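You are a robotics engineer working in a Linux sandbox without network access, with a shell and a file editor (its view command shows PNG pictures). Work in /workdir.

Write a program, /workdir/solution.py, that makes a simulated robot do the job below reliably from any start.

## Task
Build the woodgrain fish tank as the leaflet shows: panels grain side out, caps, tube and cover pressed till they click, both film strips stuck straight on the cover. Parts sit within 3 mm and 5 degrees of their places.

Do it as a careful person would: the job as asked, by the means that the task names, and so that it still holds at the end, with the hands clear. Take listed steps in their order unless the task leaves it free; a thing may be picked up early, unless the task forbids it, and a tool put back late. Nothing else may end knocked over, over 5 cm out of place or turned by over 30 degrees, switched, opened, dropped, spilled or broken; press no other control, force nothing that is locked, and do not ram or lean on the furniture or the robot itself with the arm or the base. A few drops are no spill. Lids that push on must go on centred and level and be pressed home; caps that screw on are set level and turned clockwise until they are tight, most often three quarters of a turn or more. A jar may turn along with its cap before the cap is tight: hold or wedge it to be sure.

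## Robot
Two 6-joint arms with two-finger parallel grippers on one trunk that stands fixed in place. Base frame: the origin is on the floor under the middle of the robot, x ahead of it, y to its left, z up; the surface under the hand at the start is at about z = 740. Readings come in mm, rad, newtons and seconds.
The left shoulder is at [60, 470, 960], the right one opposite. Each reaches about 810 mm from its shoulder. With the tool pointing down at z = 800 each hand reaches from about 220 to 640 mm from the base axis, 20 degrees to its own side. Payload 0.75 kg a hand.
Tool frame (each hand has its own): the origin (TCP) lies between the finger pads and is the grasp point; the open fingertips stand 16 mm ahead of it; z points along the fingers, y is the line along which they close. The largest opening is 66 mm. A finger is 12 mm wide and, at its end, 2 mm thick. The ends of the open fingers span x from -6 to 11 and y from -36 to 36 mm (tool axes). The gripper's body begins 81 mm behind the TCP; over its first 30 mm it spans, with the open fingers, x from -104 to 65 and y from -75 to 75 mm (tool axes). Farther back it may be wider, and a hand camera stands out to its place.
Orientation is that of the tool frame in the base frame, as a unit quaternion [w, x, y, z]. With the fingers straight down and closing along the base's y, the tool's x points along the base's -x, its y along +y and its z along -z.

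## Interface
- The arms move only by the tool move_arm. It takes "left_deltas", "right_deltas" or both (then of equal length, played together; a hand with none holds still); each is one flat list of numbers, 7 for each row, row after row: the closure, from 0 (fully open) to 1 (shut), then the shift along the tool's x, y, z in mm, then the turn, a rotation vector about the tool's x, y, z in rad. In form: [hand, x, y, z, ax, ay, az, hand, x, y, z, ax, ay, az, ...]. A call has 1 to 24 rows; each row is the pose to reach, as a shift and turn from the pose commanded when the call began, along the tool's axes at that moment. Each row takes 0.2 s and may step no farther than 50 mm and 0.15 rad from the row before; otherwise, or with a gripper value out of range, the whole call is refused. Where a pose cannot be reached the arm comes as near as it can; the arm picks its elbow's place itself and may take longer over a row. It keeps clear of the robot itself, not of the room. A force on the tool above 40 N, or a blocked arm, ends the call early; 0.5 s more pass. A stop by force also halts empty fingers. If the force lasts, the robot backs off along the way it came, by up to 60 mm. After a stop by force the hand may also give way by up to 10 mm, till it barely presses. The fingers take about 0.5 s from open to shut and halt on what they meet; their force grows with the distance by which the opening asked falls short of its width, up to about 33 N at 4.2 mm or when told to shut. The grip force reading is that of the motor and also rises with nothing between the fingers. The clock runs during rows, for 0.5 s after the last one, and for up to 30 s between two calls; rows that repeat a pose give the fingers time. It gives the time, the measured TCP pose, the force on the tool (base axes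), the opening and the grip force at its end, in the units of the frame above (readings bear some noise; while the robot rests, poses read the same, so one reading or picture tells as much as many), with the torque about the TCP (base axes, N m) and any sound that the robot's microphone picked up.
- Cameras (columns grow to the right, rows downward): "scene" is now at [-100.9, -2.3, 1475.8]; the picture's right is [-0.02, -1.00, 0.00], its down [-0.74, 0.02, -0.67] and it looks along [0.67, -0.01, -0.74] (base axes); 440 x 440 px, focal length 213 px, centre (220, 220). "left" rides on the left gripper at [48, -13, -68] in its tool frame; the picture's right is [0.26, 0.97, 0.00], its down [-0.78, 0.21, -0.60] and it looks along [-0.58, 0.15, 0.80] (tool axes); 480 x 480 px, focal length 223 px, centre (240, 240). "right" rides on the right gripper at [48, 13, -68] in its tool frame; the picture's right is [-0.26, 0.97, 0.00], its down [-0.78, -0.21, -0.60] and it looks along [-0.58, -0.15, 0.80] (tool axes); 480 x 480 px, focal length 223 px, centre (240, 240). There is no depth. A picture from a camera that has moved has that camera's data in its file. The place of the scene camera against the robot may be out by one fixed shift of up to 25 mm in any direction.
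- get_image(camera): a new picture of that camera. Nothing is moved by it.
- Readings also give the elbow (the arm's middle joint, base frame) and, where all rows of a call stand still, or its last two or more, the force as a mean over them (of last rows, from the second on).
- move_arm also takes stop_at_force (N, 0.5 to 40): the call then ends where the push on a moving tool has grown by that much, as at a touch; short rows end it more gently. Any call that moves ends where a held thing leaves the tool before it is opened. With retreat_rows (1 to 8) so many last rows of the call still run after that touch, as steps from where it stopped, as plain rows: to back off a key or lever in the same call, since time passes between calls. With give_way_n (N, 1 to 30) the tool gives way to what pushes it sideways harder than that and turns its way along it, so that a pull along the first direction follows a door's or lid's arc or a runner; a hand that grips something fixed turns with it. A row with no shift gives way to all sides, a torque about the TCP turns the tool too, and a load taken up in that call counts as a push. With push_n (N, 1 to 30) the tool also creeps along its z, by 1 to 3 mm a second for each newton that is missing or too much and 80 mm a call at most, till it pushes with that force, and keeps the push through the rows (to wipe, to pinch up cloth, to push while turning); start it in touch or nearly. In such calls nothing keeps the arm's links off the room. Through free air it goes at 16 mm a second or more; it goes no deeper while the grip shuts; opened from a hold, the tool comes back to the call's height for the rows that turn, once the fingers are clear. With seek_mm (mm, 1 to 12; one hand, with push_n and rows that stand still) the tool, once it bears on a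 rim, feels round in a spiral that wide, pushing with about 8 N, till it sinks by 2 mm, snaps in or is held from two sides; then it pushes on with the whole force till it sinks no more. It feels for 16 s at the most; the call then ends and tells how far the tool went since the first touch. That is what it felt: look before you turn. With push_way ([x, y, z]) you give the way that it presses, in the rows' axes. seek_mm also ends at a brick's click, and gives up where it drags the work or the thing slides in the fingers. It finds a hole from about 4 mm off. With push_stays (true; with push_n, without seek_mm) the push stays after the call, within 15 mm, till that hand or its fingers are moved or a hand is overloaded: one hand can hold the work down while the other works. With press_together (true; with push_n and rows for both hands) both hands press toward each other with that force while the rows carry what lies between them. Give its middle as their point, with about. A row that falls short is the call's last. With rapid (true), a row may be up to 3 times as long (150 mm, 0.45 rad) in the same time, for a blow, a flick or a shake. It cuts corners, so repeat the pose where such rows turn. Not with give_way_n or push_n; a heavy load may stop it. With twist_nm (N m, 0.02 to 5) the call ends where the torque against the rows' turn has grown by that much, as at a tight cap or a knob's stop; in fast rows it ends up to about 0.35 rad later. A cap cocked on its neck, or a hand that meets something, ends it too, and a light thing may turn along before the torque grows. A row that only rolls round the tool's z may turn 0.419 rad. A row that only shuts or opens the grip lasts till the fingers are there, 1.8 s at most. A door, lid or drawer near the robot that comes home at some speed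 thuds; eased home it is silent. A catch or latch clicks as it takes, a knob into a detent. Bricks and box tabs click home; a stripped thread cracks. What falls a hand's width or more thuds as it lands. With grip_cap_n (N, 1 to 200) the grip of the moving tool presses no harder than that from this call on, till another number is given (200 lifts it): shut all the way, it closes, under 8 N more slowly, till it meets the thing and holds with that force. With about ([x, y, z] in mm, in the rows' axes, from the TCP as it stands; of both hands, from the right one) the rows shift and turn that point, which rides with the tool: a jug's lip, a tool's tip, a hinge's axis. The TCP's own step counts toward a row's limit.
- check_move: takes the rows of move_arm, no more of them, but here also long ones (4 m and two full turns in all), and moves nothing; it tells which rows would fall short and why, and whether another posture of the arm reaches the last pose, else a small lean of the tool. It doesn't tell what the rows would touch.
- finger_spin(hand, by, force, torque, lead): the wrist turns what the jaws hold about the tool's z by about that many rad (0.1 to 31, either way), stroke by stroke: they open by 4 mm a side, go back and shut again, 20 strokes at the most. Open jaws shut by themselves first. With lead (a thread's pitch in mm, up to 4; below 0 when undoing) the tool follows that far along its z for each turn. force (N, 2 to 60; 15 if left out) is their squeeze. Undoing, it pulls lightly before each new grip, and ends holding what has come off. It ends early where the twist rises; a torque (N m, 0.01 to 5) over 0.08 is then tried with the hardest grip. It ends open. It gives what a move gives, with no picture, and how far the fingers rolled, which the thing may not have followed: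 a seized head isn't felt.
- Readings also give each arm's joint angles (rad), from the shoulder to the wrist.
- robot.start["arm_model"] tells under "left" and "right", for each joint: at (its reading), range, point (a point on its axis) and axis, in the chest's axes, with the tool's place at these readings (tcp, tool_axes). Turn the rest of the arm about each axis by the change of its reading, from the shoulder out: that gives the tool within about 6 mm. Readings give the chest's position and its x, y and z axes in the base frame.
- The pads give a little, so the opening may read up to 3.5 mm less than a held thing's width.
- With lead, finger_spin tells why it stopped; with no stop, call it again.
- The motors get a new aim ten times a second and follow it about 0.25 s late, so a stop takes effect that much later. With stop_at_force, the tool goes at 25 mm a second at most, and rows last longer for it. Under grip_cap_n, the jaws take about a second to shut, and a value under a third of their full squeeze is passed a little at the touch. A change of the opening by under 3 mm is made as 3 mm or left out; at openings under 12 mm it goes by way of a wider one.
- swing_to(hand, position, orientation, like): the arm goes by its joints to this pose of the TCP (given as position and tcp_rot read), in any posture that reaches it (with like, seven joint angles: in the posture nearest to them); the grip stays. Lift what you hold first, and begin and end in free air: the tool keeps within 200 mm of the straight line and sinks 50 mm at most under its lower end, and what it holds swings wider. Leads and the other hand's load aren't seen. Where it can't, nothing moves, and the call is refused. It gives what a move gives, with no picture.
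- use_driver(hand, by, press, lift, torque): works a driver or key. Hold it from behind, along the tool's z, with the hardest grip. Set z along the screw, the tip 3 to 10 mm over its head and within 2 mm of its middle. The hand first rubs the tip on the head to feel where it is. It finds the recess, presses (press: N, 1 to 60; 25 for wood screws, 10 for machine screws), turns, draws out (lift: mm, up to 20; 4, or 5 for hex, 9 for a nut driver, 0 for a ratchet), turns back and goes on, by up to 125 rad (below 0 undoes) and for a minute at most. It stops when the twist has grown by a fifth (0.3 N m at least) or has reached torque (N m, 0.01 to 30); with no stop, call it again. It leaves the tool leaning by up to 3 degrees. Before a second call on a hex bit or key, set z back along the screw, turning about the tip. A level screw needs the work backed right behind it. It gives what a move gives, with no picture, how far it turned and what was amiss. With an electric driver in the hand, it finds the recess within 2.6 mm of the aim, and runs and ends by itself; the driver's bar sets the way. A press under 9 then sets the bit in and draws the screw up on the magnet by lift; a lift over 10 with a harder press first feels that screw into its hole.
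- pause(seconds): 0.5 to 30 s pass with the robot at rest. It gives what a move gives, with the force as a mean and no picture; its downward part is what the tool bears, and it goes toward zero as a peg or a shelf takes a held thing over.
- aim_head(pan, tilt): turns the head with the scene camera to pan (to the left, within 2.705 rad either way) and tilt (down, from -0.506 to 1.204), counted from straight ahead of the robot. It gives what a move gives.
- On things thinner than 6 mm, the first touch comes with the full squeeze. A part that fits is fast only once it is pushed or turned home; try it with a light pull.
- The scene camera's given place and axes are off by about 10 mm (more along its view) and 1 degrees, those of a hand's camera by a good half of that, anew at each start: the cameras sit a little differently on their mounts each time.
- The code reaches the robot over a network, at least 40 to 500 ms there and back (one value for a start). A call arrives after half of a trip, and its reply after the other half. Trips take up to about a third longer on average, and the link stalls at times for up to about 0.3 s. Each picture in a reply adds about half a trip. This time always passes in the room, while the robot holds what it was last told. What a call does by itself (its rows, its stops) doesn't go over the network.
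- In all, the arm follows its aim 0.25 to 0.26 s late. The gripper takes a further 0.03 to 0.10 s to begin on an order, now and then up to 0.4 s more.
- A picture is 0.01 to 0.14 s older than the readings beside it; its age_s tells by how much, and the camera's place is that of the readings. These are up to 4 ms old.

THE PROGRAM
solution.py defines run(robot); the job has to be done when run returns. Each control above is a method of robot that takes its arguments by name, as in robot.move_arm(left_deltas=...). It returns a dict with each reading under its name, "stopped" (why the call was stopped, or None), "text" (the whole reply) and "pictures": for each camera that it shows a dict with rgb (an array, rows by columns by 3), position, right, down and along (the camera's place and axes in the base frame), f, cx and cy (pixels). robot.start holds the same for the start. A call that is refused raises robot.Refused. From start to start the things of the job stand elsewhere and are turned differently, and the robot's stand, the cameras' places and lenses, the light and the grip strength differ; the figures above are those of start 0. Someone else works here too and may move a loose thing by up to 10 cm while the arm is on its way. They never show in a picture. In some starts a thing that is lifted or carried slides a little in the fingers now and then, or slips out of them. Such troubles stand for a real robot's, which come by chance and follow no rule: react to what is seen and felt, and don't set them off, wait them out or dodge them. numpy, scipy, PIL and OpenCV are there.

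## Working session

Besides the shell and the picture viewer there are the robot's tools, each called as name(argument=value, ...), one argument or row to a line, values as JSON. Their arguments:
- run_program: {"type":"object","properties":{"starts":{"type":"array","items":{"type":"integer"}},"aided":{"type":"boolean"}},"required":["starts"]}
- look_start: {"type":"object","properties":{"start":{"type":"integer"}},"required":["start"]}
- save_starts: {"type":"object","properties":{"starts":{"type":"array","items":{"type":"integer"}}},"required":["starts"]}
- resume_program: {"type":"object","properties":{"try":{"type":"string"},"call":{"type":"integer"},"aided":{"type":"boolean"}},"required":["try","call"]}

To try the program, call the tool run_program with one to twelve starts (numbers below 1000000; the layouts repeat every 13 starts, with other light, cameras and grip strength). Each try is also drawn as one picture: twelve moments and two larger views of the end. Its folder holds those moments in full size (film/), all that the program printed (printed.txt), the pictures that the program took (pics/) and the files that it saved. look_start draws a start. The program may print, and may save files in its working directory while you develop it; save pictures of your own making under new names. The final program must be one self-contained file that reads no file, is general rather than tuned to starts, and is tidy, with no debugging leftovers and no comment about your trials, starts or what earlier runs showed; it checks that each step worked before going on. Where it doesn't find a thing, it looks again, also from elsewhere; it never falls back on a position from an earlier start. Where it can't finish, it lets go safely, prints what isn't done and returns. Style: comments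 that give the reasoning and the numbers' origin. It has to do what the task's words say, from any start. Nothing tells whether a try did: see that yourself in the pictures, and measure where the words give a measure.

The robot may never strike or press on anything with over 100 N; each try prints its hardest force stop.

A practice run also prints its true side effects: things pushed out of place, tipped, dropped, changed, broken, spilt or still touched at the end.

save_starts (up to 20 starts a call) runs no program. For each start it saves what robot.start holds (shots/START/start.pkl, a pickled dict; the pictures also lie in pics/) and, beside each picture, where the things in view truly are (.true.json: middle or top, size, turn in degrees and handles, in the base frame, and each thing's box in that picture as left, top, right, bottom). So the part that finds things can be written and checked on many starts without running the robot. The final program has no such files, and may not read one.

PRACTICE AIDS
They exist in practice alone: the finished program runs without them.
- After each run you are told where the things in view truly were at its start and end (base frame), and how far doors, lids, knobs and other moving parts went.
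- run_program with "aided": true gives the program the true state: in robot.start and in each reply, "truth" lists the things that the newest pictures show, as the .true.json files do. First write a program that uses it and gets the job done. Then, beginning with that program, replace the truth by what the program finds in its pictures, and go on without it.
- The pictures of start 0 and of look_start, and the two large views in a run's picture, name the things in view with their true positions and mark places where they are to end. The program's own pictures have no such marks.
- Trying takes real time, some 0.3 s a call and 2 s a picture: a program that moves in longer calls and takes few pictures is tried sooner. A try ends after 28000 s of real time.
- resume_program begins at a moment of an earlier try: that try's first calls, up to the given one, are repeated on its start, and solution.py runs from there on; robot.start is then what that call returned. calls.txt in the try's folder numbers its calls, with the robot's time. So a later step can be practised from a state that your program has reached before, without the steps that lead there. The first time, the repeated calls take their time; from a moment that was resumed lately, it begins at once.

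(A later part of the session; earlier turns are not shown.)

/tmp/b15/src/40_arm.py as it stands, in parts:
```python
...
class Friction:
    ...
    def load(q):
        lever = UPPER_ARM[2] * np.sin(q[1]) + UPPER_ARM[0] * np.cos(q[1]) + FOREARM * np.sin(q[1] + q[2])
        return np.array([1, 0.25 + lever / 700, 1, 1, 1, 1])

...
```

```bash
cd /workdir && tail -25 runs/049_start198/dbg.txt | cut -c1-260; cat dev/log.py; cat dev/fs.py
```

```text
[564] move (0, -6, 55) [ 0.5 -0.7 54.9  1.1 -0.2  0.2] [ 1.7 -1.2 -1.2] [ 0.2  0.4 -0.2] [(559, -13, 912, 0), (416, 0, 822, 2)] 3s
[565] move (0, -1, 55) [ 0.4  0.  54.2  0.1 -0.1  0.1] [-0.8 -1.1 -1.2] [ 2.1  1.1 -1.9] [(559, -13, 912, 0), (416, 1, 829, 1)] 
[566] move (0, np.float64(1.1445319118191868), 55) [-0.6 -1.4 54.9  0.7 -0.1  0.3] [ 0.3 -1.8 -0.6] [ 0.5  1.2 -1.5] [(559, -13, 912, 0), (415, 0, 833, 1)] 
[567] move (0, np.float64(1.760133075964626), 55) [-1.5  0.1 54.9 -0.4  0.2  0.2] [-1.4 -1.   0. ] [ 0.8  2.6 -1.1] [(559, -13, 912, 0), (415, 2, 833, 1)] 2s
[568] move (0, np.float64(1.8041340343195014), 55) [-0.7 -0.7 55.6 -0.1  0.1  0.1] [ 0.  -2.4 -1. ] [0.7 1.2 0. ] [(559, -13, 912, 0), (416, 0, 834, 0)] 2s
[569] move (0, np.float64(1.795494607843601), 55) [ 0.2 -1.7 57.  -0.1 -0.1  0.1] [ 1.4 -2.1 -0.6] [ 0.5  1.  -1.5] [(559, -13, 912, 0), (417, 0, 835, 1)] 2s
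[570] move (0, -6, 55) [-0.  -0.8 54.7 -0.7 -0.   0.1] [ 1.6 -2.  -2. ] [ 0.4 -0.4  0.7] [(559, -13, 912, 0), (416, 0, 821, 0)] 2s
[572] move (0, -2, 28) [-0.9  0.  26.5 -0.2  0.2 -0.2] [-5.7  2.2 -1. ] [-1.3 -0.5 -0.3] [(559, -13, 912, 0), (558, -11, 940, 1)] 9s
[575] move (0, -2, 28) [ 0.3  0.5 27.2 -0.8  0.   0.1] [ 1.8 -0.9  1. ] [ 0.5  1.6 -1.6] [(559, -13, 912, 0), (511, -7, 921, 45)] 19s
[576] move (0, np.float64(0.23063574599289516), 14) [-0.7  0.5 13.7 -0.7  0.1  0.3] [ 2.6 -0.9 -1.4] [-1.4 -0.4  0.2] [(559, -13, 912, 0), (517, -8, 914, 45)] 2s
[577] move (0, np.float64(1.839543556849126), 10) [-1.9  0.2 10.6  0.3  0.3  0.3] [-1.  -0.8 -0.1] [ 0.4  1.1 -0.5] [(559, -13, 912, 0), (518, -8, 913, 45)] 2s
[578]   look l 0.83/194 finger* 0.62/8 plinth 0.58/33
[579]   look r 0.87/134 finger* 0.12/8
[579] see_strip 0.8585858585858586 [-0.9 -0.9 12.  -0.1  1.9 -1. ] 3s
[580] move (0, np.float64(0.9449986307042417), 7) [-2.7 -0.3  7.7  0.4  0.5  0.1] [-0.6 -2.3 -1.1] [-1.   1.3  0.4] [(559, -13, 912, 0), (519, -10, 909, 44)] 3s
[581] move (0, np.float64(1.030718921124733), 4.5) [-1.3  0.3  5.3  0.7  0.2  0.2] [ 0.3 -1.4 -0.3] [ 0.8  2.  -0.8] [(559, -13, 912, 0), (523, -9, 908, 45)] 2s
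[582] move (0, np.float64(0.9086606090237339), 2.5) [-1.3 -0.2  3.5 -0.2  0.2  0.2] [ 0.5 -0.9 -1.3] [-0.2  1.1 -0.5] [(559, -13, 912, 0), (524, -10, 907, 45)] 2s
[583] move (0, np.float64(1.0717540749524188), -1) [ 0.8  0.6  0.8 -0.3  0.1  0.1] [ 1.4 -1.3  1. ] [-0.8  1.6  0. ] [(561, -13, 912, 0), (527, -9, 906, 45)] 4s
[584]   look l 0.80/229 finger* 0.67/9 finger* 0.33/9 plinth 0.61/31 film strip 0.00/11
[585]   look r 0.88/152 finger* 0.33/9 cap 0.25/8
[585] see_strip 0.905982905982906 [ 0.3  0.   0.5 -0.1  0.2 -0.3] 5s
[586] checkpoint
[586] ===== 18 press_film  clock 1414.1
[588] dab film strip left
[601]   >> stopped in row 1: the simulation cannot go on; the commanded pose is now the measured one | heard: pop
# ---- development only ----
import pickle, time, traceback, sys
np.set_printoptions(precision=1, suppress=True, linewidth=200)
LOG=[]; OUT=open('dbg.txt','w')
MUTE=[]
def dbg(*a): MUTE or print(f'[{len(LOG)}]',*a,file=OUT,flush=True)
def s6(T): return untwist(T)*[1,1,1,1/DEG,1/DEG,1/DEG]
import tempfile
def stow(rgb):
    m=np.memmap(tempfile.TemporaryFile(dir='.'),np.uint8,'w+',shape=rgb.shape); m[:]=rgb; m.flush(); return np.asarray(m)
class Spy:
    def __init__(s,r): s.r=r; s.start=r.start; s.Refused=r.Refused; s.truth=r.start.get('truth'); s.t=0
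    def __getattr__(s,n):
        def f(**kw):
            t=time.time(); rep=getattr(s.r,n)(**kw); s.t+=time.time()-t
            if rep.get('truth'): s.truth=rep['truth']
            LOG.append(dict(name=n,kw=kw,rep=dict(rep)))
            if rep.get('pictures'): LOG[-1]['rep']['pictures']={k:dict(p,rgb=stow(p['rgb'])) for k,p in rep['pictures'].items()}
            extra=[l for l in rep['text'].split('\n') if l and not l.startswith(('clock','left_','right_','chest','head pan','left joints','right joints','stops so far','stopped'))]
            if n!='get_image' and (extra or rep.get('stopped')): dbg('  >>',rep.get('stopped'),'|',' / '.join(extra)[:300])
            return rep
        return f
def note(**kw): LOG[-1].update(kw)
def snapshot(w): return [(w.nodes.index(n.parent) if n.parent else None,n.local.copy(),getattr(n,'joints',None),n.found) for n in w.nodes]
_fit=World.fit
def fit(w,view,bodies,*a,**k):
    e=view.entry if view.hands is None else None
    if e is not None and 'before' not in e: e['before']=(w.cov.astype(np.float32),snapshot(w))
    s=_fit(w,view,bodies,*a,**k)
    if e is not None: e['after']=snapshot(w)
    return s
World.fit=fit
_vi=View.__init__
def vi(v,*a): _vi(v,*a); v.entry=LOG[-1] if LOG and LOG[-1]['name']=='get_image' else None
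View.__init__=vi
_look=Scout.look
def look(s,camera,*a,**k):
    v=_look(s,camera,*a,**k); v.entry['after']=snapshot(s.bench); sh,n=tally(v.supports.values())
    dbg(f'  look {camera.name[0]} {sh:.2f}/{n:.0f}',*[f"{b.name}{'*' if b.hand else ''}{'' if b.found else '(LOST)'} {x[0]:.2f}/{x[1]:.0f}" for b,x in v.supports.items() if (x[1]>7 and x[0]<.7) or not b.found or (b.hand and b.name!='finger')])
    return v
Scout.look=look
def traced(cls,name,fmt=None):
    f=getattr(cls,name) if cls else globals()[name]
    def g(*a,**k):
        if not fmt: dbg(name,*[getattr(x,'name',None) or x.side for x in a if isinstance(x,(Node,Arm))]); return f(*a,**k)
        t=time.time(); r=f(*a,**k); dbg(name,fmt(r,*a),f'{time.time()-t:.0f}s' if time.time()-t>2 else ''); return r
    setattr(cls,name,g) if cls else globals().__setitem__(name,g)
traced(None,'find',lambda r,p,s:f'{p.name} {p.found} {s6(p.local).round()}')
traced(None,'plan_route',lambda r,p,*a:p.name+' '+' + '.join(f'{l.arm.side} {l.cost:.1f} at {l.grasp.pose[:3,3].round()} dir {l.grasp.pose[:3,2]} to {l.goal[:3,3].round()}' for l in r or []))
for _n in ('search','pick','slide','hand_over','set_down','insert','press_home','put_aside','inspect'): traced(Builder,_n)
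traced(None,'height',lambda r,p,s:f'{r:.1f} at {s6(inv(s.host.pose@s.pose)@p.pose)} +-{uncertainty(p,s.host,p.world.cov):.1f}')
traced(Builder,'push',lambda r,s,a,f,*m:f'{f} tip {apply(a.tool.pose,TIP)} force {a.force}')
traced(Finisher,'see_strip',lambda r,h,s,*a:f'{r} {min((s6(inv(p)@s.local) for p in FILM_PLACES.values()),key=np.linalg.norm)}')
traced(Ends,'__init__',lambda r,e,*a:list(e.ways.values()))
traced(Ends,'move',lambda r,e,f,s,*a:f'{s[-1]} {s6(inv(f[-1])@e.between())} {e.rig.left.force} {e.rig.right.force} {[(*map(int,t["centre"]),t["tilt"]) for t in e.rig.robot.truth or [] if "strip" in t["name"]]}')
traced(Finisher,'dab'); traced(Finisher,'take_back')
_ins=Builder.insert
def ins(s,a,seat): p=a.held; _ins(s,a,seat); dbg('SEATED',s6(inv(seat.host.pose@seat.pose)@p.pose))
Builder.insert=ins
_cm=Rig.command
def cm(s,tracks,**k): r=_cm(s,tracks,**k); note(aims={a.side:(a.aim,a.tool.joints) for a in tracks}); return r
Rig.command=cm
traced(Builder,'clasp',lambda r,s,a,p,g:f'{r} width {a.width} off {s6(p.local@g.pose)}')
_bs=Builder.best_station
def bs(s,e):
    MUTE.append(1)
    try: return _bs(s,e)
    finally: MUTE.pop()
Builder.best_station=bs
traced(Builder,'best_station',lambda r,s,e:f'{s6(inv(s.bench.board.pose)@s.bench.plinth.pose)[[0,1,5]]} -> {None if r is None else s6(inv(s.bench.board.pose)@r)[[0,1,5]]}')
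traced(Builder,'shift_plinth',lambda r,s,e:f'{s6(inv(s.bench.board.pose)@s.bench.plinth.pose)[[0,1,5]]}')
_tr=Trouble.__init__
def tr(s,*a): _tr(s,*a); dbg('TROUBLE',*a)
Trouble.__init__=tr
def checkpoint(h,**more):
    w=h.bench; ix=lambda n: None if n is None else w.nodes.index(n)
    pickle.dump(dict(start=h.first,cov=w.cov,snap=snapshot(w),seated=[p.seated for p in w.parts],more=more,
        arms=[(a.aim,a.opening,ix(a.held),a.grasp and tuple(a.grasp),a.friction.state,a.friction.cov) for a in h.rig.arms]),open(f'ck{len(LOG)}.pkl','wb')); dbg('checkpoint')
def builder(robot,cls=None):
    """a new one, or after resume_program the one of the checkpoint named in dev/resume.txt"""
    cls=cls or Builder
    if robot.start['clock']==0: h=cls(robot); h.first=dict(robot.start); h.more={}; return h
    import glob
    now=robot.start
    Cs={f:pickle.load(open('/workdir/runs/'+f,'rb')) for f in open('/workdir/dev/resume.txt').read().split()[::-1]}
    f=min(Cs,key=lambda f:max(np.abs(q-read_joints(s,now)).max() for s,q in zip(SIDE,[x[2] for x in Cs[f]['snap'] if x[2] is not None]))); C=Cs[f]
    robot.start=C['start']; h=cls(robot); h.first=C['start']; w=h.bench; w.cov=C['cov']; h.more=C['more']
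    LOG.extend(dict(name='old',rep={}) for _ in range(int(f.split('ck')[-1][:-4])))
    for n,(par,loc,q,found) in zip(w.nodes,C['snap']):
        n.parent=None if par is None else w.nodes[par]; n.local=loc; n.found=found
        if q is not None: n.joints=q; n.weights=n.basis(q)
    for p,s in zip(w.parts,C['seated']): p.seated=s
    for a,(a.aim,a.opening,held,g,a.friction.state,a.friction.cov) in zip(h.rig.arms,C['arms']): a.held=None if held is None else w.nodes[held]; a.grasp=g and Grasp(*g)
    h.rig.take(now); return h
def spied(f):
    def run(robot):
        r=Spy(robot); t=time.time()
        try: f(r)
        except Exception: print(traceback.format_exc()[-120:]); dbg(traceback.format_exc())
        finally:
            pickle.dump(dict(start=dict(r.start),log=LOG),open('log.pkl','wb'))
            print('calls',len(LOG),'pics',sum(l['name']=='get_image' for l in LOG),'real',round(time.time()-t),'in calls',round(r.t),'MB',__import__('resource').getrusage(0).ru_maxrss//1024)
    return run
# fs.py prefix...: final true offsets of the strips on the cover (across, along, up, yaw) and what the program saw
exec(open('/workdir/dev/replay.py').read())
import glob,re
for f in [f for a in sys.argv[1:] for f in sorted(glob.glob(f'/workdir/runs/{a}*'))]:
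    run=os.path.basename(f)
    if not os.path.exists(f+'/log.pkl'): continue
    D=load(run); T=[l['rep']['truth'] for l in D['log'] if l['name']=='get_image' and l['rep'].get('truth')]
    tr=next((t for t in T[::-1] if any('cover' in x['name'] for x in t) and any('strip' in x['name'] and x['centre'][2]>880 for x in t)),None)
    if not tr: continue
    c=next(x for x in tr if 'cover' in x['name']); R=turn(2,(c['yaw']+90)*DEG)[:3,:3]; out=[]
    for s in sorted([x for x in tr if 'strip' in x['name'] and x['centre'][2]>880],key=lambda x:-x['centre'][2]):
        d=R.T@np.subtract(s['centre'],c['centre'])+[0,0,15]; P=FILM_PLACES['top' if d[0]>-3 else 'slope'] if 'FILM_PLACES' in globals() else (shift(11,0,30.5) if d[0]>-3 else shift(-17,0,19)@turn(1,-np.pi/4)@shift(z=.5))
        out.append(f"{apply(inv(P),d)} {(s['yaw']-c['yaw']+45)%90-45:.0f}")
    L=open(f+'/dbg.txt').read().split('\n'); seen=[re.sub(r' +',' ',a.split('[')[2]).split()[:2] for a,b in zip(L,L[1:]+['']) if 'see_strip' in a]
    S=[l for l in L if 'see_strip' in l or '=====' in l]; seen=[a.split('[')[2].split()[:2] for a,b in zip(S,S[1:]) if 'see_strip' in a and '=====' in b and 'press_film' not in b]
    print(run,*out,'seen',*[','.join(s) for s in seen])
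```

```bash
cd /workdir && grep -n "grip_cap\|\.grip(" src/*.py | cut -c1-200; cat dev/replay.py | head -30; cat > /tmp/g.py <<'EOF'
import pickle,sys
D=pickle.load(open('/workdir/runs/%s/log.pkl'%sys.argv[1],'rb'))
a,b=int(sys.argv[2]),int(sys.argv[3])
for i,l in enumerate(D['log'][a-1:b],a):
    r=l['rep']
    if l['name']=='get_image': continue
    print(i,l['name'],r.get('clock'),'L',r['left_width'],r['left_gripper_force'],r['left_force'],'R',r['right_width'],r['right_gripper_force'],r['right_force'],r.get('stopped'))
EOF
python3 /tmp/g.py 047_start191 530 570
```

```text
src/60_skills.py:45:        self.rig.grip({arm: min(arm.opening, opening)})
src/60_skills.py:47:        self.rig.grip({arm: opening})
src/65_handle.py:15:        self.rig.grip({arm: 0.0})
src/65_handle.py:17:            self.rig.grip({arm: grasp.opening})
src/65_handle.py:48:        self.rig.grip({arm: grasp.opening})
src/65_handle.py:77:        self.rig.grip({arm: arm.grasp.opening})
src/65_handle.py:112:            self.rig.grip({giver: giver.grasp.opening})
src/65_handle.py:151:                self.rig.grip({arm: arm.grasp.opening})
src/75_film.py:131:        self.rig.grip({arm: ABOVE[0] for arm in arms})
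src/75_film.py:143:        self.rig.grip({arm: 0.0 for arm in arms})
src/75_film.py:194:        self.rig.grip({arm: AWAY[0]})
src/75_film.py:231:        self.rig.grip({arm: 0.0})
src/75_film.py:270:        self.rig.grip({arm: OPEN for arm in arms})
exec(open('/workdir/dev/lib.py').read())
class Stub: pass
def make(start):
    b=Bench(); r=Stub(); r.start=start; rig=Rig(r,b); head=Node(b,'scene',None,campose(start['pictures']['scene'])); head.doubt([15,15,20,1,1,1]); return b,rig,head
def truepose(t):
    n=t['name'].split()[-1]; z=t['centre'][2] if n in('tube','strip') else t['foot_top_z'][0]
    P=shift(*t['centre'][:2],z)@turn(2,(t['yaw']+90)*DEG)
    if n=='hood' and t['tilt']: P=shift(*t['centre'])@turn(2,(t['yaw']+90)*DEG)@shift(z=-15.5)
    return P
def alltruth(D):
    T={}
    for tr in [D['start']['truth']]+[l['rep'].get('truth') or [] for l in D['log']]:
        for t in tr: T[(t['name'],round(t['centre'][0]/8),round(t['centre'][1]/8)) if 'cap' in t['name'] else t['name']]=t
    return list(T.values())
def pictures(D,rig,head):
    for i,l in enumerate(D['log']):
        if 'left_position' in l['rep']: rig.take(l['rep'])
        if l['name']=='get_image':
            (k,p),=l['rep']['pictures'].items(); arm=None if k=='scene' else getattr(rig,k)
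            yield i+1,arm,View(p,arm.camera if arm else head),p
def s6(T): return untwist(T)*[1,1,1,1/DEG,1/DEG,1/DEG]
np.set_printoptions(precision=1, suppress=True, linewidth=200)
530 move_arm 1132.6 L 13.7 0.0 [-0.9, -0.8, 0.3] R 13.7 0.1 [1.2, 1.3, -1.5] None
531 move_arm 1134.1 L 4.9 0.0 [-0.6, 1.4, -0.6] R 5.7 0.0 [-0.9, -0.1, -1.2] None
532 move_arm 1135.7 L 4.9 0.2 [-0.3, 0.3, 0.0] R 5.7 0.0 [-0.3, -1.1, 0.1] None
533 move_arm 1137.4 L 0.0 32.3 [0.1, -0.5, -0.8] R 0.0 32.0 [-1.3, -1.4, 1.2] None
534 move_arm 1139.8 L 0.0 32.0 [2.7, -0.7, -3.0] R 0.0 32.0 [1.4, 0.9, -0.3] None
535 move_arm 1142.1 L 0.0 32.3 [0.3, -0.6, 0.3] R 0.0 32.0 [-1.5, -1.1, -0.6] None
536 move_arm 1144.5 L 0.0 32.1 [0.2, -0.2, -1.4] R 0.0 31.6 [0.6, 1.5, -1.3] None
537 move_arm 1146.6 L 0.0 31.8 [0.1, 0.1, -0.8] R 0.0 31.9 [-0.6, -1.6, -1.6] None
538 move_arm 1148.2 L 0.0 32.1 [-0.1, -0.8, 0.6] R 0.0 31.8 [0.1, 0.7, -0.8] None
539 move_arm 1149.7 L 0.0 31.9 [0.6, -0.4, 0.1] R 0.0 31.9 [0.9, 1.4, 0.1] None
540 move_arm 1151.6 L 0.0 32.2 [0.2, -3.2, -0.7] R 0.0 32.3 [-1.1, 1.9, -0.9] None
541 move_arm 1153.3 L 0.0 32.0 [-0.9, -3.2, 0.5] R 0.0 31.6 [-1.2, 2.9, -0.4] None
542 move_arm 1155.1 L 0.0 32.0 [0.7, -2.9, 0.1] R 0.0 31.6 [0.0, 3.0, 0.1] None
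543 move_arm 1157.1 L 0.0 31.9 [2.0, -1.3, -0.7] R 0.0 32.2 [1.4, 1.2, -0.6] None
544 move_arm 1162.7 L 0.0 31.8 [3.9, -0.9, 0.3] R 0.0 31.6 [2.4, 1.7, 0.4] None
545 move_arm 1168.2 L 0.0 31.6 [4.0, -1.8, -1.6] R 0.0 31.6 [5.1, 3.4, -2.0] None
546 move_arm 1173.9 L 0.0 31.5 [3.7, -2.9, -2.1] R 0.0 31.8 [4.3, 2.8, -2.2] None
547 move_arm 1177.7 L 0.0 31.7 [-1.0, -0.4, -1.0] R 0.0 31.8 [1.7, 0.5, -0.2] None
548 move_arm 1179.9 L 0.0 31.9 [-0.3, 1.1, -0.4] R 0.0 32.4 [-0.5, -0.1, -1.2] None
549 move_arm 1181.9 L 0.0 32.1 [-0.6, -2.9, 0.2] R 0.0 32.0 [1.3, 3.3, 1.0] None
552 move_arm 1185.2 L 0.0 31.7 [0.3, -2.2, 0.4] R 0.0 31.7 [-0.9, 1.2, -0.2] None
553 move_arm 1187.0 L 0.0 32.2 [-0.2, -1.2, -1.3] R 0.0 31.9 [-1.3, 0.2, -1.5] None
554 move_arm 1188.7 L 0.0 31.9 [0.9, -1.5, -0.2] R 0.0 31.9 [0.6, 2.5, -1.1] None
555 move_arm 1190.5 L 0.0 31.9 [0.0, -0.9, 1.9] R 0.0 32.0 [1.3, 2.6, 0.1] None
558 move_arm 1192.7 L 0.0 31.6 [0.9, -0.5, -0.5] R 0.0 32.3 [0.7, 1.7, 0.4] None
559 move_arm 1194.4 L 6.1 0.1 [-0.6, -0.9, -0.9] R 0.0 31.6 [0.6, 1.4, -1.5] None
560 move_arm 1197.3 L 6.1 0.1 [0.5, -0.2, -0.8] R 0.0 32.0 [0.5, 1.8, -0.2] None
561 move_arm 1199.1 L 0.0 24.1 [-0.9, 0.4, -1.2] R 0.0 32.6 [1.1, 0.7, -0.2] None
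562 move_arm 1204.7 L 0.0 24.3 [-3.5, 3.0, -0.7] R 0.0 31.8 [-0.2, 0.8, 0.1] None
563 move_arm 1207.5 L 0.0 23.9 [-1.4, 2.2, -1.0] R 2.3 31.3 [-1.0, -0.6, -1.5] stopped in row 10 (right hand): the force on the tool passed its limit at 82 N (the readings are from after the stop); the commanded pose is now the measured one
564 move_arm 1209.0 L 0.0 24.2 [-0.5, 0.9, -1.1] R 6.5 0.9 [-1.3, -1.8, -2.0] None
565 move_arm 1212.4 L 0.0 24.3 [-0.4, 0.9, -0.2] R 6.5 0.5 [1.1, 1.7, -3.1] None
566 move_arm 1214.9 L 0.0 23.8 [0.6, -0.2, 0.6] R 6.5 0.8 [1.8, 1.1, -2.0] None
567 move_arm 1218.3 L 0.0 24.1 [0.7, -1.5, -0.5] R 6.5 0.7 [0.6, -0.4, -3.0] None
568 move_arm 1222.0 L 0.0 24.1 [0.7, -0.1, 1.5] R 6.5 1.4 [1.1, 0.6, -3.1] None
569 swing_to 1223.0 L 0.0 24.5 [-3.3, -0.1, -2.0] R 6.5 0.8 [0.1, 1.4, -3.6] None
570 move_arm 1227.7 L 0.0 24.1 [-1.7, 0.4, -1.0] R 6.5 0.2 [2.1, -0.2, -1.1] None
```

```bash
cd /workdir && grep -l "slipped out" runs/*/dbg.txt | head -20; echo; grep -h "TROUBLE" runs/04[0-9]*/dbg.txt | sed 's/^\[[0-9]*\] //' | sort | uniq -c | sort -rn; echo; grep -h ">>" runs/04[0-9]*/dbg.txt | sed 's/^\[[0-9]*\] //; s/[0-9]\+/N/g' | cut -c1-150 | sort | uniq -c | sort -rn | head -20; ls runs | cut -d_ -f1 | uniq -c | tail -22
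```

```text
runs/027_start45/dbg.txt
runs/027_start50/dbg.txt
runs/032_start57/dbg.txt
runs/032_start63/dbg.txt
runs/042_start152/dbg.txt

     78 TROUBLE no hand can take it there
     40 TROUBLE stopped on the way
     28 TROUBLE no place to set down the tube
     15 TROUBLE the cap needed a closer look
     14 TROUBLE no clear way
     13 TROUBLE the tube has turned in the fingers
     12 TROUBLE no room for a hand at the film strip's end
     11 TROUBLE the tube won't go home
     10 TROUBLE the long panel won't go home
     10 TROUBLE dropped on purpose
      7 TROUBLE the other hand missed the long panel
      7 TROUBLE the film strip doesn't lie flat
      7 TROUBLE no way to press the film strip down
      7 TROUBLE a part isn't in sight
      4 TROUBLE injected
      3 TROUBLE the cap won't click
      3 TROUBLE out of reach
      2 TROUBLE the tube won't click
      2 TROUBLE the short panel won't go home
      2 TROUBLE the long panel has been moved
      2 TROUBLE the hood has been moved
      2 TROUBLE it gets no farther
      1 TROUBLE the tank won't go home
      1 TROUBLE the right camera's pictures don't match the scene
      1 TROUBLE the long panel has turned in the fingers
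      1 TROUBLE the film strip has slipped out
      1 TROUBLE the film strip has been moved
      1 TROUBLE the cover won't go home
      1 TROUBLE the cap won't go home
      1 TROUBLE the cap has turned in the fingers
      1 TROUBLE no room round the long panel
      1 TROUBLE missed the short panel
      1 TROUBLE missed the long panel

    334   >> None | heard: snap
     21   >> stopped in row N (left hand): the arm was blocked; the commanded pose is now the measured one | 
      6   >> stopped in row N (left hand): the held thing left the tool; the commanded pose is now the measured one | 
      3   >> stopped in row N (right hand): the held thing left the tool; the commanded pose is now the measured one | 
      3   >> stopped in row N (right hand): the force on the tool passed its limit at N N (the readings are from after the stop); the commanded pose is now th
      3   >> None | the left wrist leant on something, up to N N
      3   >> None | heard: thud
      2   >> stopped in row N (left hand): the force on the tool passed its limit at N N (the readings are from after the stop); the commanded pose is now the
      1   >> stopped in row N: the simulation cannot go on; the commanded pose is now the measured one | heard: pop
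      1   >> stopped in row N (right hand): the held thing left the tool; the commanded pose is now the measured one | heard: thud
      1 028
      8 029
      1 030
      1 031
     12 032
      8 033
      8 034
     12 035
      1 036
     12 037
      8 038
     12 039
     10 040
      6 041
      6 042
     12 043
     12 044
      1 045
     12 046
      8 047
      1 048
      9 049
```

```bash
cd /workdir && cat src/60_skills.py src/65_handle.py
```

```text
# ----------------------------------------------------------------------------
# Looking and getting about
# ----------------------------------------------------------------------------

# Postures of the left hand from which its camera overlooks its half of the table, high above
# all things: x, y, z, then heading, tilt and roll in degrees. The right hand mirrors them.
# They differ in every joint, so the same pictures calibrate the arm.
LOOKOUTS = ((480, 250, 990, -100, -10, 10), (420, 120, 980, -60, 10, 20), (300, 120, 970, -20, 0, -30),
            (300, 330, 1000, -10, 0, 0), (540, 190, 1000, -10, 10, -10), (500, 380, 1000, 0, 0, -25))


class Scout:
    """Keeps the bench's model true to what the cameras show."""

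    def __init__(self, robot):
        self.robot, self.bench = robot, Bench()
        self.rig = Rig(robot, self.bench)
        scene = robot.start["pictures"]["scene"]
        pose = shift(*scene["position"])
        pose[:3, :3] = Rotation.from_matrix(np.transpose([scene["right"], scene["down"], scene["along"]])).as_matrix()
        self.head = Node(self.bench, "scene", None, pose)
        self.head.doubt([15, 15, 20, 1, 1, 1])
        self.lenses = {arm: View(robot.start["pictures"][arm.side], arm.camera) for arm in self.rig.arms}

    def picture(self, camera):
        return View(self.robot.get_image(camera=camera.name)["pictures"][camera.name], camera)

    def room(self, arm):
        return Room(standing(self.bench) + carried(self.bench, self.rig.other(arm)))

    def travel(self, arm, angles):
        require(np.isfinite(arm.strain(angles)), "out of reach")
        if np.abs(angles - arm.tool.angles).max() < 0.03:
            return
        path = clear_path(arm, angles, self.room(arm), 22) or clear_path(arm, angles, self.room(arm), 10)
        require(path, "no clear way")
        require(self.rig.follow({arm: path}, 150 if arm.held else 210), "stopped on the way")
        if arm.held:
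            arm.held.unsettle(1)

    def travel_to_look(self, arm, angles, opening=OPEN):
        """Where there is room, the hand then opens wide, as its fingers would hide half of the picture."""
        if self.room(arm).admits_arm(arm, angles, OPEN, 3):
            opening = OPEN
        self.rig.grip({arm: min(arm.opening, opening)})
        self.travel(arm, angles)
        self.rig.grip({arm: opening})

    def stand_aside(self, arm):
        """Takes an arm out of the other's way."""
        self.travel(arm, np.r_[0.1, PARK[1:3], arm.tool.angles[3:] if arm.held else PARK[3:]])
        if arm.adrift:
            self.rig.swing(arm, arm.aim)

    def nearer_arm(self, point):
        return self.rig.left if point[1] > 0 else self.rig.right

    def make_way_for(self, arm):
        other = self.rig.other(arm)
        try:
            self.stand_aside(other)
        except Trouble:
            self.stand_aside(arm)
            self.stand_aside(other)

    def look(self, camera):
        """Updates the filter from a new picture. A part that isn't where it was expected is
        sought nearby, and failing that counts as lost."""
        bench, view = self.bench, self.picture(camera)
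        bodies = [finger for arm in self.rig.arms for finger in arm.fingers] + bench.bodies()
        saved = bench.save()
        supports = bench.fit(view, bodies)
        seen = {part: tally(supports[body] for body in part.group) for part in bench.parts if part.found and not part.seated}
        strays = [part for part, (share, count) in seen.items() if share < 0.5 and count * (1 - share) > 7 + part.radius / 6]
        if strays:
            bench.restore(saved)
            supports = bench.fit(view, [body for body in bodies if not any(map(body.rides_on, strays))])
        for part in strays:
            share, count = seen[part]
            # Poor light may explain half of the edges missing; whether a hand still has it, the fingers tell.
            part.mark(self.seek_nearby(part, view, count) or share > 0.33 or bool(part.hand))
        view.supports = bench.support(view, bodies) if strays else supports
        return view

    def seek_nearby(self, part, view, expected):
        """Tells whether the view shows the part a little way off, and if so puts it there."""
        bench, saved = self.bench, self.bench.save()
        fingers = [finger for arm in self.rig.arms if arm.held is part for finger in arm.fingers]
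        for mm in (4,) if part.hand else (2, 12):
            part.unsettle(mm)
            if part.hand:
                part.hand.loosen(1)
            elif not part.stands:
                part.doubt([0, 0, 0, 0, 5, 0])  # a panel may have flopped over in its slot
            supports = bench.fit(view, part.group + fingers)
            share, count = tally(supports[body] for body in part.group)
            if share > 0.7 and count > expected / 2 and not part.doubled:
                part.unsettle(mm / 2)  # one picture may mislead
                return True
            bench.restore(saved)
        return False

    def inspect(self, part, arm):
        """Finds a part anew in close views from three sides; one view can't tell how a cap lies."""
        focus = part.inspected_at = part.centre
        ways, sights = [], []

        def way(angles):
            return unit(apply(arm.pose_at(angles), arm.camera.local[:3, 3]) - focus)

        open_view = Room(standing(self.bench, part))
        options = [q for q in itertools.islice(viewpoints(arm, self.room(arm), focus, 170 + part.radius), 30)
                   if open_view.admits(shift(*focus), np.outer(np.arange(15, 130, 5), way(q)), 4)]
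        require(options, "no place to look from")
        for _ in range(3):
            angles = min(options, key=lambda q: max((way(q) @ other for other in ways), default=-way(q)[2]))
            ways.append(way(angles))
            self.travel_to_look(arm, angles)
            part.mark(False)
            sights.append(Sight(self.bench, self.look(arm.camera)))
        find(part, sights)
        part.inspected_at = part.centre

    def lookout(self, arm, index):
        x, y, z, heading, tilt, roll = LOOKOUTS[index] * np.array([1, SIDE[arm.side]] * 3)
        return inverse(arm.side, shift(x, y, z) @ turn(2, heading * DEG) @ turn(1, np.pi - tilt * DEG) @ turn(2, roll * DEG))

    def get_bearings(self):
        """Finds the board, and each hand camera's place against it, from scratch."""
        bench = self.bench
        for arm in self.rig.arms:
            self.rig.swing(arm, PARK)
        view = self.picture(self.head)
        find_board(bench, view)
        require(bench.fit(view, bench.bodies())[bench.board][0] > 0.5, "the board isn't in sight")
        sights = [Sight(bench, view)]
        for part in (bench.leaflet, bench.plinth):
            find(part, sights)
        for arm in self.rig.arms:
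            for index in range(len(LOOKOUTS)):
                self.travel(arm, self.lookout(arm, index))
                view, saved = self.picture(arm.camera), bench.save()
                bench.fit(view, arm.fingers)
                shares = [share for share, count in bench.fit(view, bench.bodies()).values() if count > 15]
                if len(shares) > 2 and np.mean(shares) > 0.78:
                    break
                bench.restore(saved)
            else:
                raise Trouble(f"the {arm.side} camera's pictures don't match the scene")
            sights.append(Sight(bench, view))
        self.search(sights, 4)
        return True

    def search(self, sights=(), at_least=1):
        """Looks from one lookout after another till all parts are found."""
        bench, arms = self.bench, [arm for arm in self.rig.arms if not arm.held]
        order = range(1 if sights else 0, len(LOOKOUTS))
        if not sights:
            for arm in self.rig.arms:
                self.stand_aside(arm)
            sights = [Sight(bench, self.look(self.head))]
        for batch in (order[:at_least + 1], order[at_least + 1:]):
            for arm in arms if batch else ():
                for index in batch:
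                    self.travel_to_look(arm, self.lookout(arm, index))
                    sights.append(Sight(bench, self.look(arm.camera)))
                self.stand_aside(arm)
            for sight in sights:
                sight.predict(bench)
            for part in bench.parts:
                if not part.found and not part.seated:
                    find(part, sights)
            if all(part.found for part in bench.parts):
                bench.complete_sights = bench.complete_sights or sights
                break
        else:
            bench.complete_sights = []  # what was taken for clutter in them may have been the part on the move
        for part in bench.parts:
            part.sought = True

    def take_stock(self, *needed):
        """Searches for what is needed and lost. Anything else that is lost may lie in the way, and is searched for once."""
        if any(not part.found and (part in needed or not part.sought) for part in self.bench.parts):
            self.search()


# ----------------------------------------------------------------------------
# Taking, passing and setting down
# ----------------------------------------------------------------------------

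class Handler(Scout):
    def reach(self, arm, pose, speed=70.0, within=1.5, tries=3):
        """A straight move through free air, repeated while the readings show it to be off."""
        for _ in range(tries):
            require(self.rig.follow({arm: arm.line(pose)}, speed), "stopped on the way")
            if np.linalg.norm(untwist(inv(pose) @ arm.tool.pose) * [1, 1, 1, 80, 80, 80]) < within:
                break

    def clasp(self, arm, part, grasp):
        """Shuts the fingers. They centre the part and turn its faces to theirs."""
        self.rig.grip({arm: 0.0})
        if not arm.feels(grasp):
            self.rig.grip({arm: grasp.opening})
            return False
        off = untwist(shift(*-TIP) @ inv(arm.tool.pose) @ part.pose @ grasp.pose @ shift(*TIP))
        local = shift(*TIP) @ twist(off * [1, 0, 1, 0, 1, 0]) @ shift(*-TIP) @ inv(grasp.pose)
        part.put(arm.tool, local, [1.5, 0.5, 1.5, 1, 2, 1], inv(local) @ shift(*TIP))
        arm.held, arm.grasp, part.balked = part, grasp, 0
        return True

    def approach(self, part, arm, grasp):
        """Brings the open hand over the part, looks closely, and goes down round it."""
        def way():
            require(part.found, f"the {part.name} has been moved")
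            if part.hand:
                return [-part.rise * (part.pose @ grasp.pose)[:3, 2]]
            shifts = way_out(arm, part, part.pose, grasp, Room(standing(self.bench, part), 0.3))
            require(shifts, f"no room round the {part.name}")
            return shifts

        if not part.hand:
            self.make_way_for(arm)
        part.tire_of(grasp)
        for _ in range(2):
            hover = shift(*way()[-1]) @ part.pose @ grasp.pose
            self.travel_to_look(arm, arm.solve(hover), grasp.opening)
            share, _ = self.look(arm.camera).supports[part]
            if part.small and grasp.width and share < 0.8 and not part.inspected:
                self.inspect(part, arm)
                raise Trouble(f"the {part.name} needed a closer look")
            shifts = way()
            if np.linalg.norm(hover[:3, 3] - shifts[-1] - (part.pose @ grasp.pose)[:3, 3]) < 6:
                break
        self.rig.grip({arm: grasp.opening})
        for step in shifts[-2::-1]:
            self.reach(arm, shift(*step) @ part.pose @ grasp.pose)
        self.reach(arm, part.pose @ grasp.pose)
        return shifts

    def withdraw(self, arm, shifts):
        start = arm.tool.pose
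        for step in shifts:
            # Fingers that come off a dome which had spread them stop as if they had dropped it.
            if not self.rig.follow({arm: arm.line(shift(*step) @ start)}, 70):
                require(not arm.held, "stopped on the way")
                self.reach(arm, shift(*step) @ start, tries=1)

    def pick(self, part, arm, grasp):
        shifts = self.approach(part, arm, grasp)
        if grasp.sink:
            self.rig.follow({arm: arm.line(shift(z=-grasp.sink) @ part.pose @ grasp.pose)}, 15, free=False)
        gripped, part.inspected_at = self.clasp(arm, part, grasp), np.inf
        for other in self.bench.panels:
            if part in self.bench.panels and other.parent is self.bench.rack:
                other.doubt([2.5, 0.5, 0, 0, 1.5, 0.5])  # shutting on one panel, the fingers may shove the whole rack
        self.withdraw(arm, shifts)
        require(gripped, f"missed the {part.name}")
        self.look(arm.camera)

    def let_go(self, arm, parent, local, sigmas):
        """Opens the hand, which leaves the part at about that pose on the parent, and takes it away upward."""
        part, arm.held = arm.held, None
        self.rig.grip({arm: arm.grasp.opening})
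        part.put(parent, local, sigmas, inv(local) @ shift(*local[:3, 3]))
        self.withdraw(arm, [45 * EZ])

    def set_down(self, arm, goal, rest=None):
        """Lets the part go at the goal, from where it settles into its pose of rest."""
        part, board = arm.held, self.bench.board
        self.make_way_for(arm)
        self.travel(arm, arm.solve(shift(z=part.rise) @ goal @ inv(part.local)))
        self.look(arm.camera)
        self.reach(arm, shift(z=6) @ goal @ inv(part.local))
        self.rig.follow({arm: arm.line(shift(z=-1.5) @ goal @ inv(part.local))}, 20, free=False)
        doubt = 3 if part.stands else 7
        self.let_go(arm, board, inv(board.pose) @ (goal if rest is None else rest), [doubt, doubt, 0.5, 0.3, 0.3, 3])
        self.look(arm.camera)

    def put_aside(self, arm):
        """Sets a part down wherever there is room. One that has slid or turned in the
        fingers is let go a little higher, or askew, if the hand would else meet the board."""
        part = arm.held
        spots = np.array([pose for spot in free_spots(part, Room(standing(self.bench))) for pose in spot])
        for share, fall in itertools.product((0, 0.5, 1), (0, 4, 8, 16)) if len(spots) else ():
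            askew = twist(share * untwist(arm.grasp.pose @ part.local))
            lift = shift(z=fall + part.skin[:, 2].min() - apply(askew, part.skin)[:, 2].min())
            for leg in plan_route(part, lift @ spots @ askew, [arm]):
                return self.set_down(arm, leg.goal, inv(lift) @ leg.goal @ inv(askew))
        raise Trouble(f"no place to set down the {part.name}")

    def hand_over(self, first, second):
        giver, taker, part = first.arm, second.arm, first.arm.held
        self.make_way_for(giver)
        self.travel(giver, giver.solve(first.goal @ inv(part.local)))
        self.approach(part, taker, second.grasp)
        if self.clasp(taker, part, second.grasp):
            giver.held = None
            self.rig.grip({giver: giver.grasp.opening})
            part.unsettle(2)
        empty = giver if taker.held else taker
        self.withdraw(empty, [-part.rise * empty.tool.pose[:3, 2]])
        require(taker.held, f"the other hand missed the {part.name}")
        self.stand_aside(giver)

    def give_up_grip(self, arm, goals):
        """Frees a hand so that its part can be taken anew. That is best done on the board, where
        all of it can be seen again. But a panel would fall over there, and goes to the other hand."""
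        part, arms = arm.held, self.rig.arms
        if part in self.bench.panels:
            route = plan_pass(part, arms)
            return self.hand_over(*route) if route else self.put_aside(arm)
        route = plan_route(part, goals, arms, "on the board")
        return self.set_down(arm, route[0].goal) if route else self.put_aside(arm)

    def slide(self, part, leg):
        """Drags a thing that is too heavy to lift by a corner."""
        arm, board = leg.arm, self.bench.board
        shifts = self.approach(part, arm, leg.grasp)
        if not self.clasp(arm, part, leg.grasp):
            self.withdraw(arm, shifts)
            raise Trouble(f"missed the {part.name}")
        start, level = arm.tool.pose, board.pose @ flattened(inv(board.pose) @ part.pose)
        goal = shift(z=1) @ leg.goal @ inv(level) @ start
        # The drag bends the soft arm by about 2 mm.
        self.rig.follow({arm: arm.line(shift(*2 * unit((goal - start)[:2, 3])) @ goal)}, 40, free=False)
        self.let_go(arm, board, flattened(inv(board.pose) @ arm.tool.pose @ inv(start) @ level), [8, 8, 0.3, 0.1, 0.1, 5])
        self.travel_to_look(arm, self.lookout(arm, 1))
        self.look(arm.camera)

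    def recover(self):
        """After a trouble: notes what has slipped out, and lifts the hands into free air."""
        for arm in self.rig.arms:
            if arm.held and not arm.feels(arm.grasp):
                part, arm.held = arm.held, None
                part.hand_to(self.bench.board)
                part.mark(False)
                self.rig.grip({arm: arm.grasp.opening})
            room, lifted = Room(standing(self.bench)), shift(z=55) @ arm.tool.pose
            free = room.admits_arm(arm, arm.tool.angles, arm.width, 25) and (not arm.held or room.admits(arm.held.pose, arm.held.skin, 10))
            if not free and np.isfinite(arm.strain(arm.solve(lifted))):
                self.rig.follow({arm: arm.line(lifted)}, 50, free=False)
        for arm in self.rig.arms:
            if not arm.held:
                with contextlib.suppress(Trouble):
                    self.stand_aside(arm)

    def watch(self, arm, part, host, goal):
        """Brings the other hand's camera to where it best sees the part go to its goal."""
        other, focus = self.rig.other(arm), part.centre - 15 * EZ
        limbs = Room(arm.pieces(arm.tool.angles, OPEN) + arm.pieces(arm.solve(goal @ inv(part.local)), OPEN))
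        # To keep clear of itself, the robot bends a hand's way aside when the other is within about 45 mm.
        for gap in (50, 25):
            clear = (q for q in viewpoints(other, self.room(other), focus, 300) if limbs.admits_arm(other, q, OPEN, gap))
            options = list(itertools.islice(clear, 30))
            if len(options) > 8:
                break
        require(options, "no place to look from")
        self.travel_to_look(other, best_viewpoint(other, options, part, host, self.lenses[other]))
        return other.camera
```

```bash
cd /workdir && grep -H "leant on\|was blocked\|passed its limit" runs/039*/dbg.txt runs/04[0-9]*/dbg.txt 2>/dev/null | cut -c1-150 | awk -F: '{c[$1]++; if(c[$1]<=2) print}'; echo; for r in runs/047* runs/049*; do echo $r $(tail -3 $r/printed.txt | tr '\n' ' ' | cut -c1-150) $(grep -c TROUBLE $r/dbg.txt); done; python3 dev/fs.py 047 049
```

```text
runs/040_start138/dbg.txt:[376]   >> stopped in row 4 (left hand): the arm was blocked; the commanded pose is now the measured one | 
runs/040_start138/dbg.txt:[377]   >> stopped in row 5 (left hand): the arm was blocked; the commanded pose is now the measured one | 
runs/042_start150/dbg.txt:[169]   >> stopped in row 1 (left hand): the force on the tool passed its limit at 57 N (the readings are from after the sto
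runs/042_start151/dbg.txt:[564]   >> stopped in row 4 (left hand): the force on the tool passed its limit at 40 N (the readings are from after the sto
runs/042_start152/dbg.txt:[709]   >> stopped in row 11 (right hand): the force on the tool passed its limit at 40 N (the readings are from after the s
runs/043_start162/dbg.txt:[269]   >> stopped in row 6 (left hand): the arm was blocked; the commanded pose is now the measured one | 
runs/043_start162/dbg.txt:[270]   >> stopped in row 5 (left hand): the arm was blocked; the commanded pose is now the measured one | 
runs/044_start169/dbg.txt:[461]   >> stopped in row 7 (right hand): the force on the tool passed its limit at 40 N (the readings are from after the st
runs/044_start170/dbg.txt:[135]   >> None | the left wrist leant on something, up to 7 N
runs/044_start170/dbg.txt:[136]   >> None | the left wrist leant on something, up to 7 N
runs/047_start191/dbg.txt:[563]   >> stopped in row 10 (right hand): the force on the tool passed its limit at 82 N (the readings are from after the s

runs/047_start122 The fish tank is built. calls 595 pics 158 real 1631 in calls 1266 0
runs/047_start174 The fish tank is built. calls 616 pics 159 real 1869 in calls 1509 1
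runs/047_start187 The fish tank is built. calls 617 pics 160 real 1781 in calls 1451 0
runs/047_start190 The fish tank is built. calls 559 pics 142 real 1490 in calls 1196 0
runs/047_start191 Gave up: the film strip doesn't lie flat. Not done: pressing the film strip on the slope. calls 733 pics 159 real 2144 in calls 1946 9
runs/047_start192 The fish tank is built. calls 620 pics 149 real 1700 in calls 1499 1
runs/047_start193 The fish tank is built. calls 625 pics 154 real 1569 in calls 1277 0
runs/047_start194 The fish tank is built. calls 575 pics 143 real 1548 in calls 1249 0
runs/049_start191 The fish tank is built. calls 601 pics 157 real 1449 in calls 1208 MB 551 3
runs/049_start195 The fish tank is built. calls 575 pics 145 real 1338 in calls 1113 MB 490 0
runs/049_start196 The fish tank is built. calls 605 pics 151 real 1539 in calls 1190 MB 435 1
runs/049_start197 The fish tank is built. calls 583 pics 150 real 1436 in calls 1196 MB 501 0
runs/049_start198 2
runs/049_start199 The fish tank is built. calls 555 pics 141 real 1430 in calls 1176 MB 484 0
runs/049_start201 The fish tank is built. calls 649 pics 158 real 1715 in calls 1362 MB 518 1
runs/049_start202 The fish tank is built. calls 586 pics 150 real 1348 in calls 1139 MB 502 0
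runs/049_start203 The fish tank is built. calls 580 pics 149 real 1454 in calls 1114 MB 498 2
047_start122 [1.  0.4 0.5] 0 [0.7 0.4 0.2] 0 seen 2.1,-1.6 0.5,-0.7
047_start174 [ 1.  -0.8  0.5] 0 [ 1.4 -0.3 -0.5] 0 seen 0.1,-1.1 1.1,-0.4
047_start187 [-0.   0.2 -0.5] 0 [-0.7 -0.3  0.2] 0 seen 0.9,-0.2 -0.2,-0.7
047_start190 [0.  0.4 0.5] 0 [-0.8 -1.1  0.3] 0 seen 0.1,0.4 -0.3,-2.
047_start191 [16.5 11.2 -1.5] 0 [ -8.6  -3.4 -10.3] 0 seen 0.6,-1. 1.3,0.2
047_start192 [ 1.  -1.8  0.5] 0 [ 0.  -0.3 -0.5] 0 seen -0.2,-2. -0.3,0.2
047_start193 [-1.   0.2 -0.5] 0 [0.7 0.7 0.2] 0 seen -1.1,-1.3 0.8,0.7
047_start194 [ 0.1 -1.6  0.5] 1 [ 1.4 -0.6 -0.5] 0 seen -0.3,-2.1 0.7,-0.6
049_start191 [0.  0.4 0.5] 1 [-0.7 -0.1  0.2] 0 seen 0.3,0.2 0.4,-0.1
049_start195 [0.  0.  0.5] -1 [0.7 0.  0.2] -1 seen 0.6,-0.3 0.7,-0.3
049_start196 [1.  0.  0.5] 1 [0.7 0.  0.2] 1 seen 1.2,-1.4 0.8,-0.4
049_start197 [ 1.   1.2 -0.5] 0 [ 1.4 -1.3 -0.5] 0 seen 0.7,0.6 1.1,-1.4
049_start199 [1.  0.2 0.5] 1 [-0.   1.7 -0.5] 0 seen 0.6,0.6 -0.,1.3
049_start201 [ 0.9  1.3 -0.5] 0 [-0.7 -0.9  0.2] 0 seen 0.5,1.3 -1.1,-0.8
049_start202 [ 0.  -0.6  0.5] 0 [-0.7 -0.6  0.2] 0 seen 1.,-0.3 -0.2,-0.1
049_start203 [-0.  -0.4  0.5] 1 [2.1 0.6 0.2] 0 seen 0.4,-0.9 1.8,-0.3
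```

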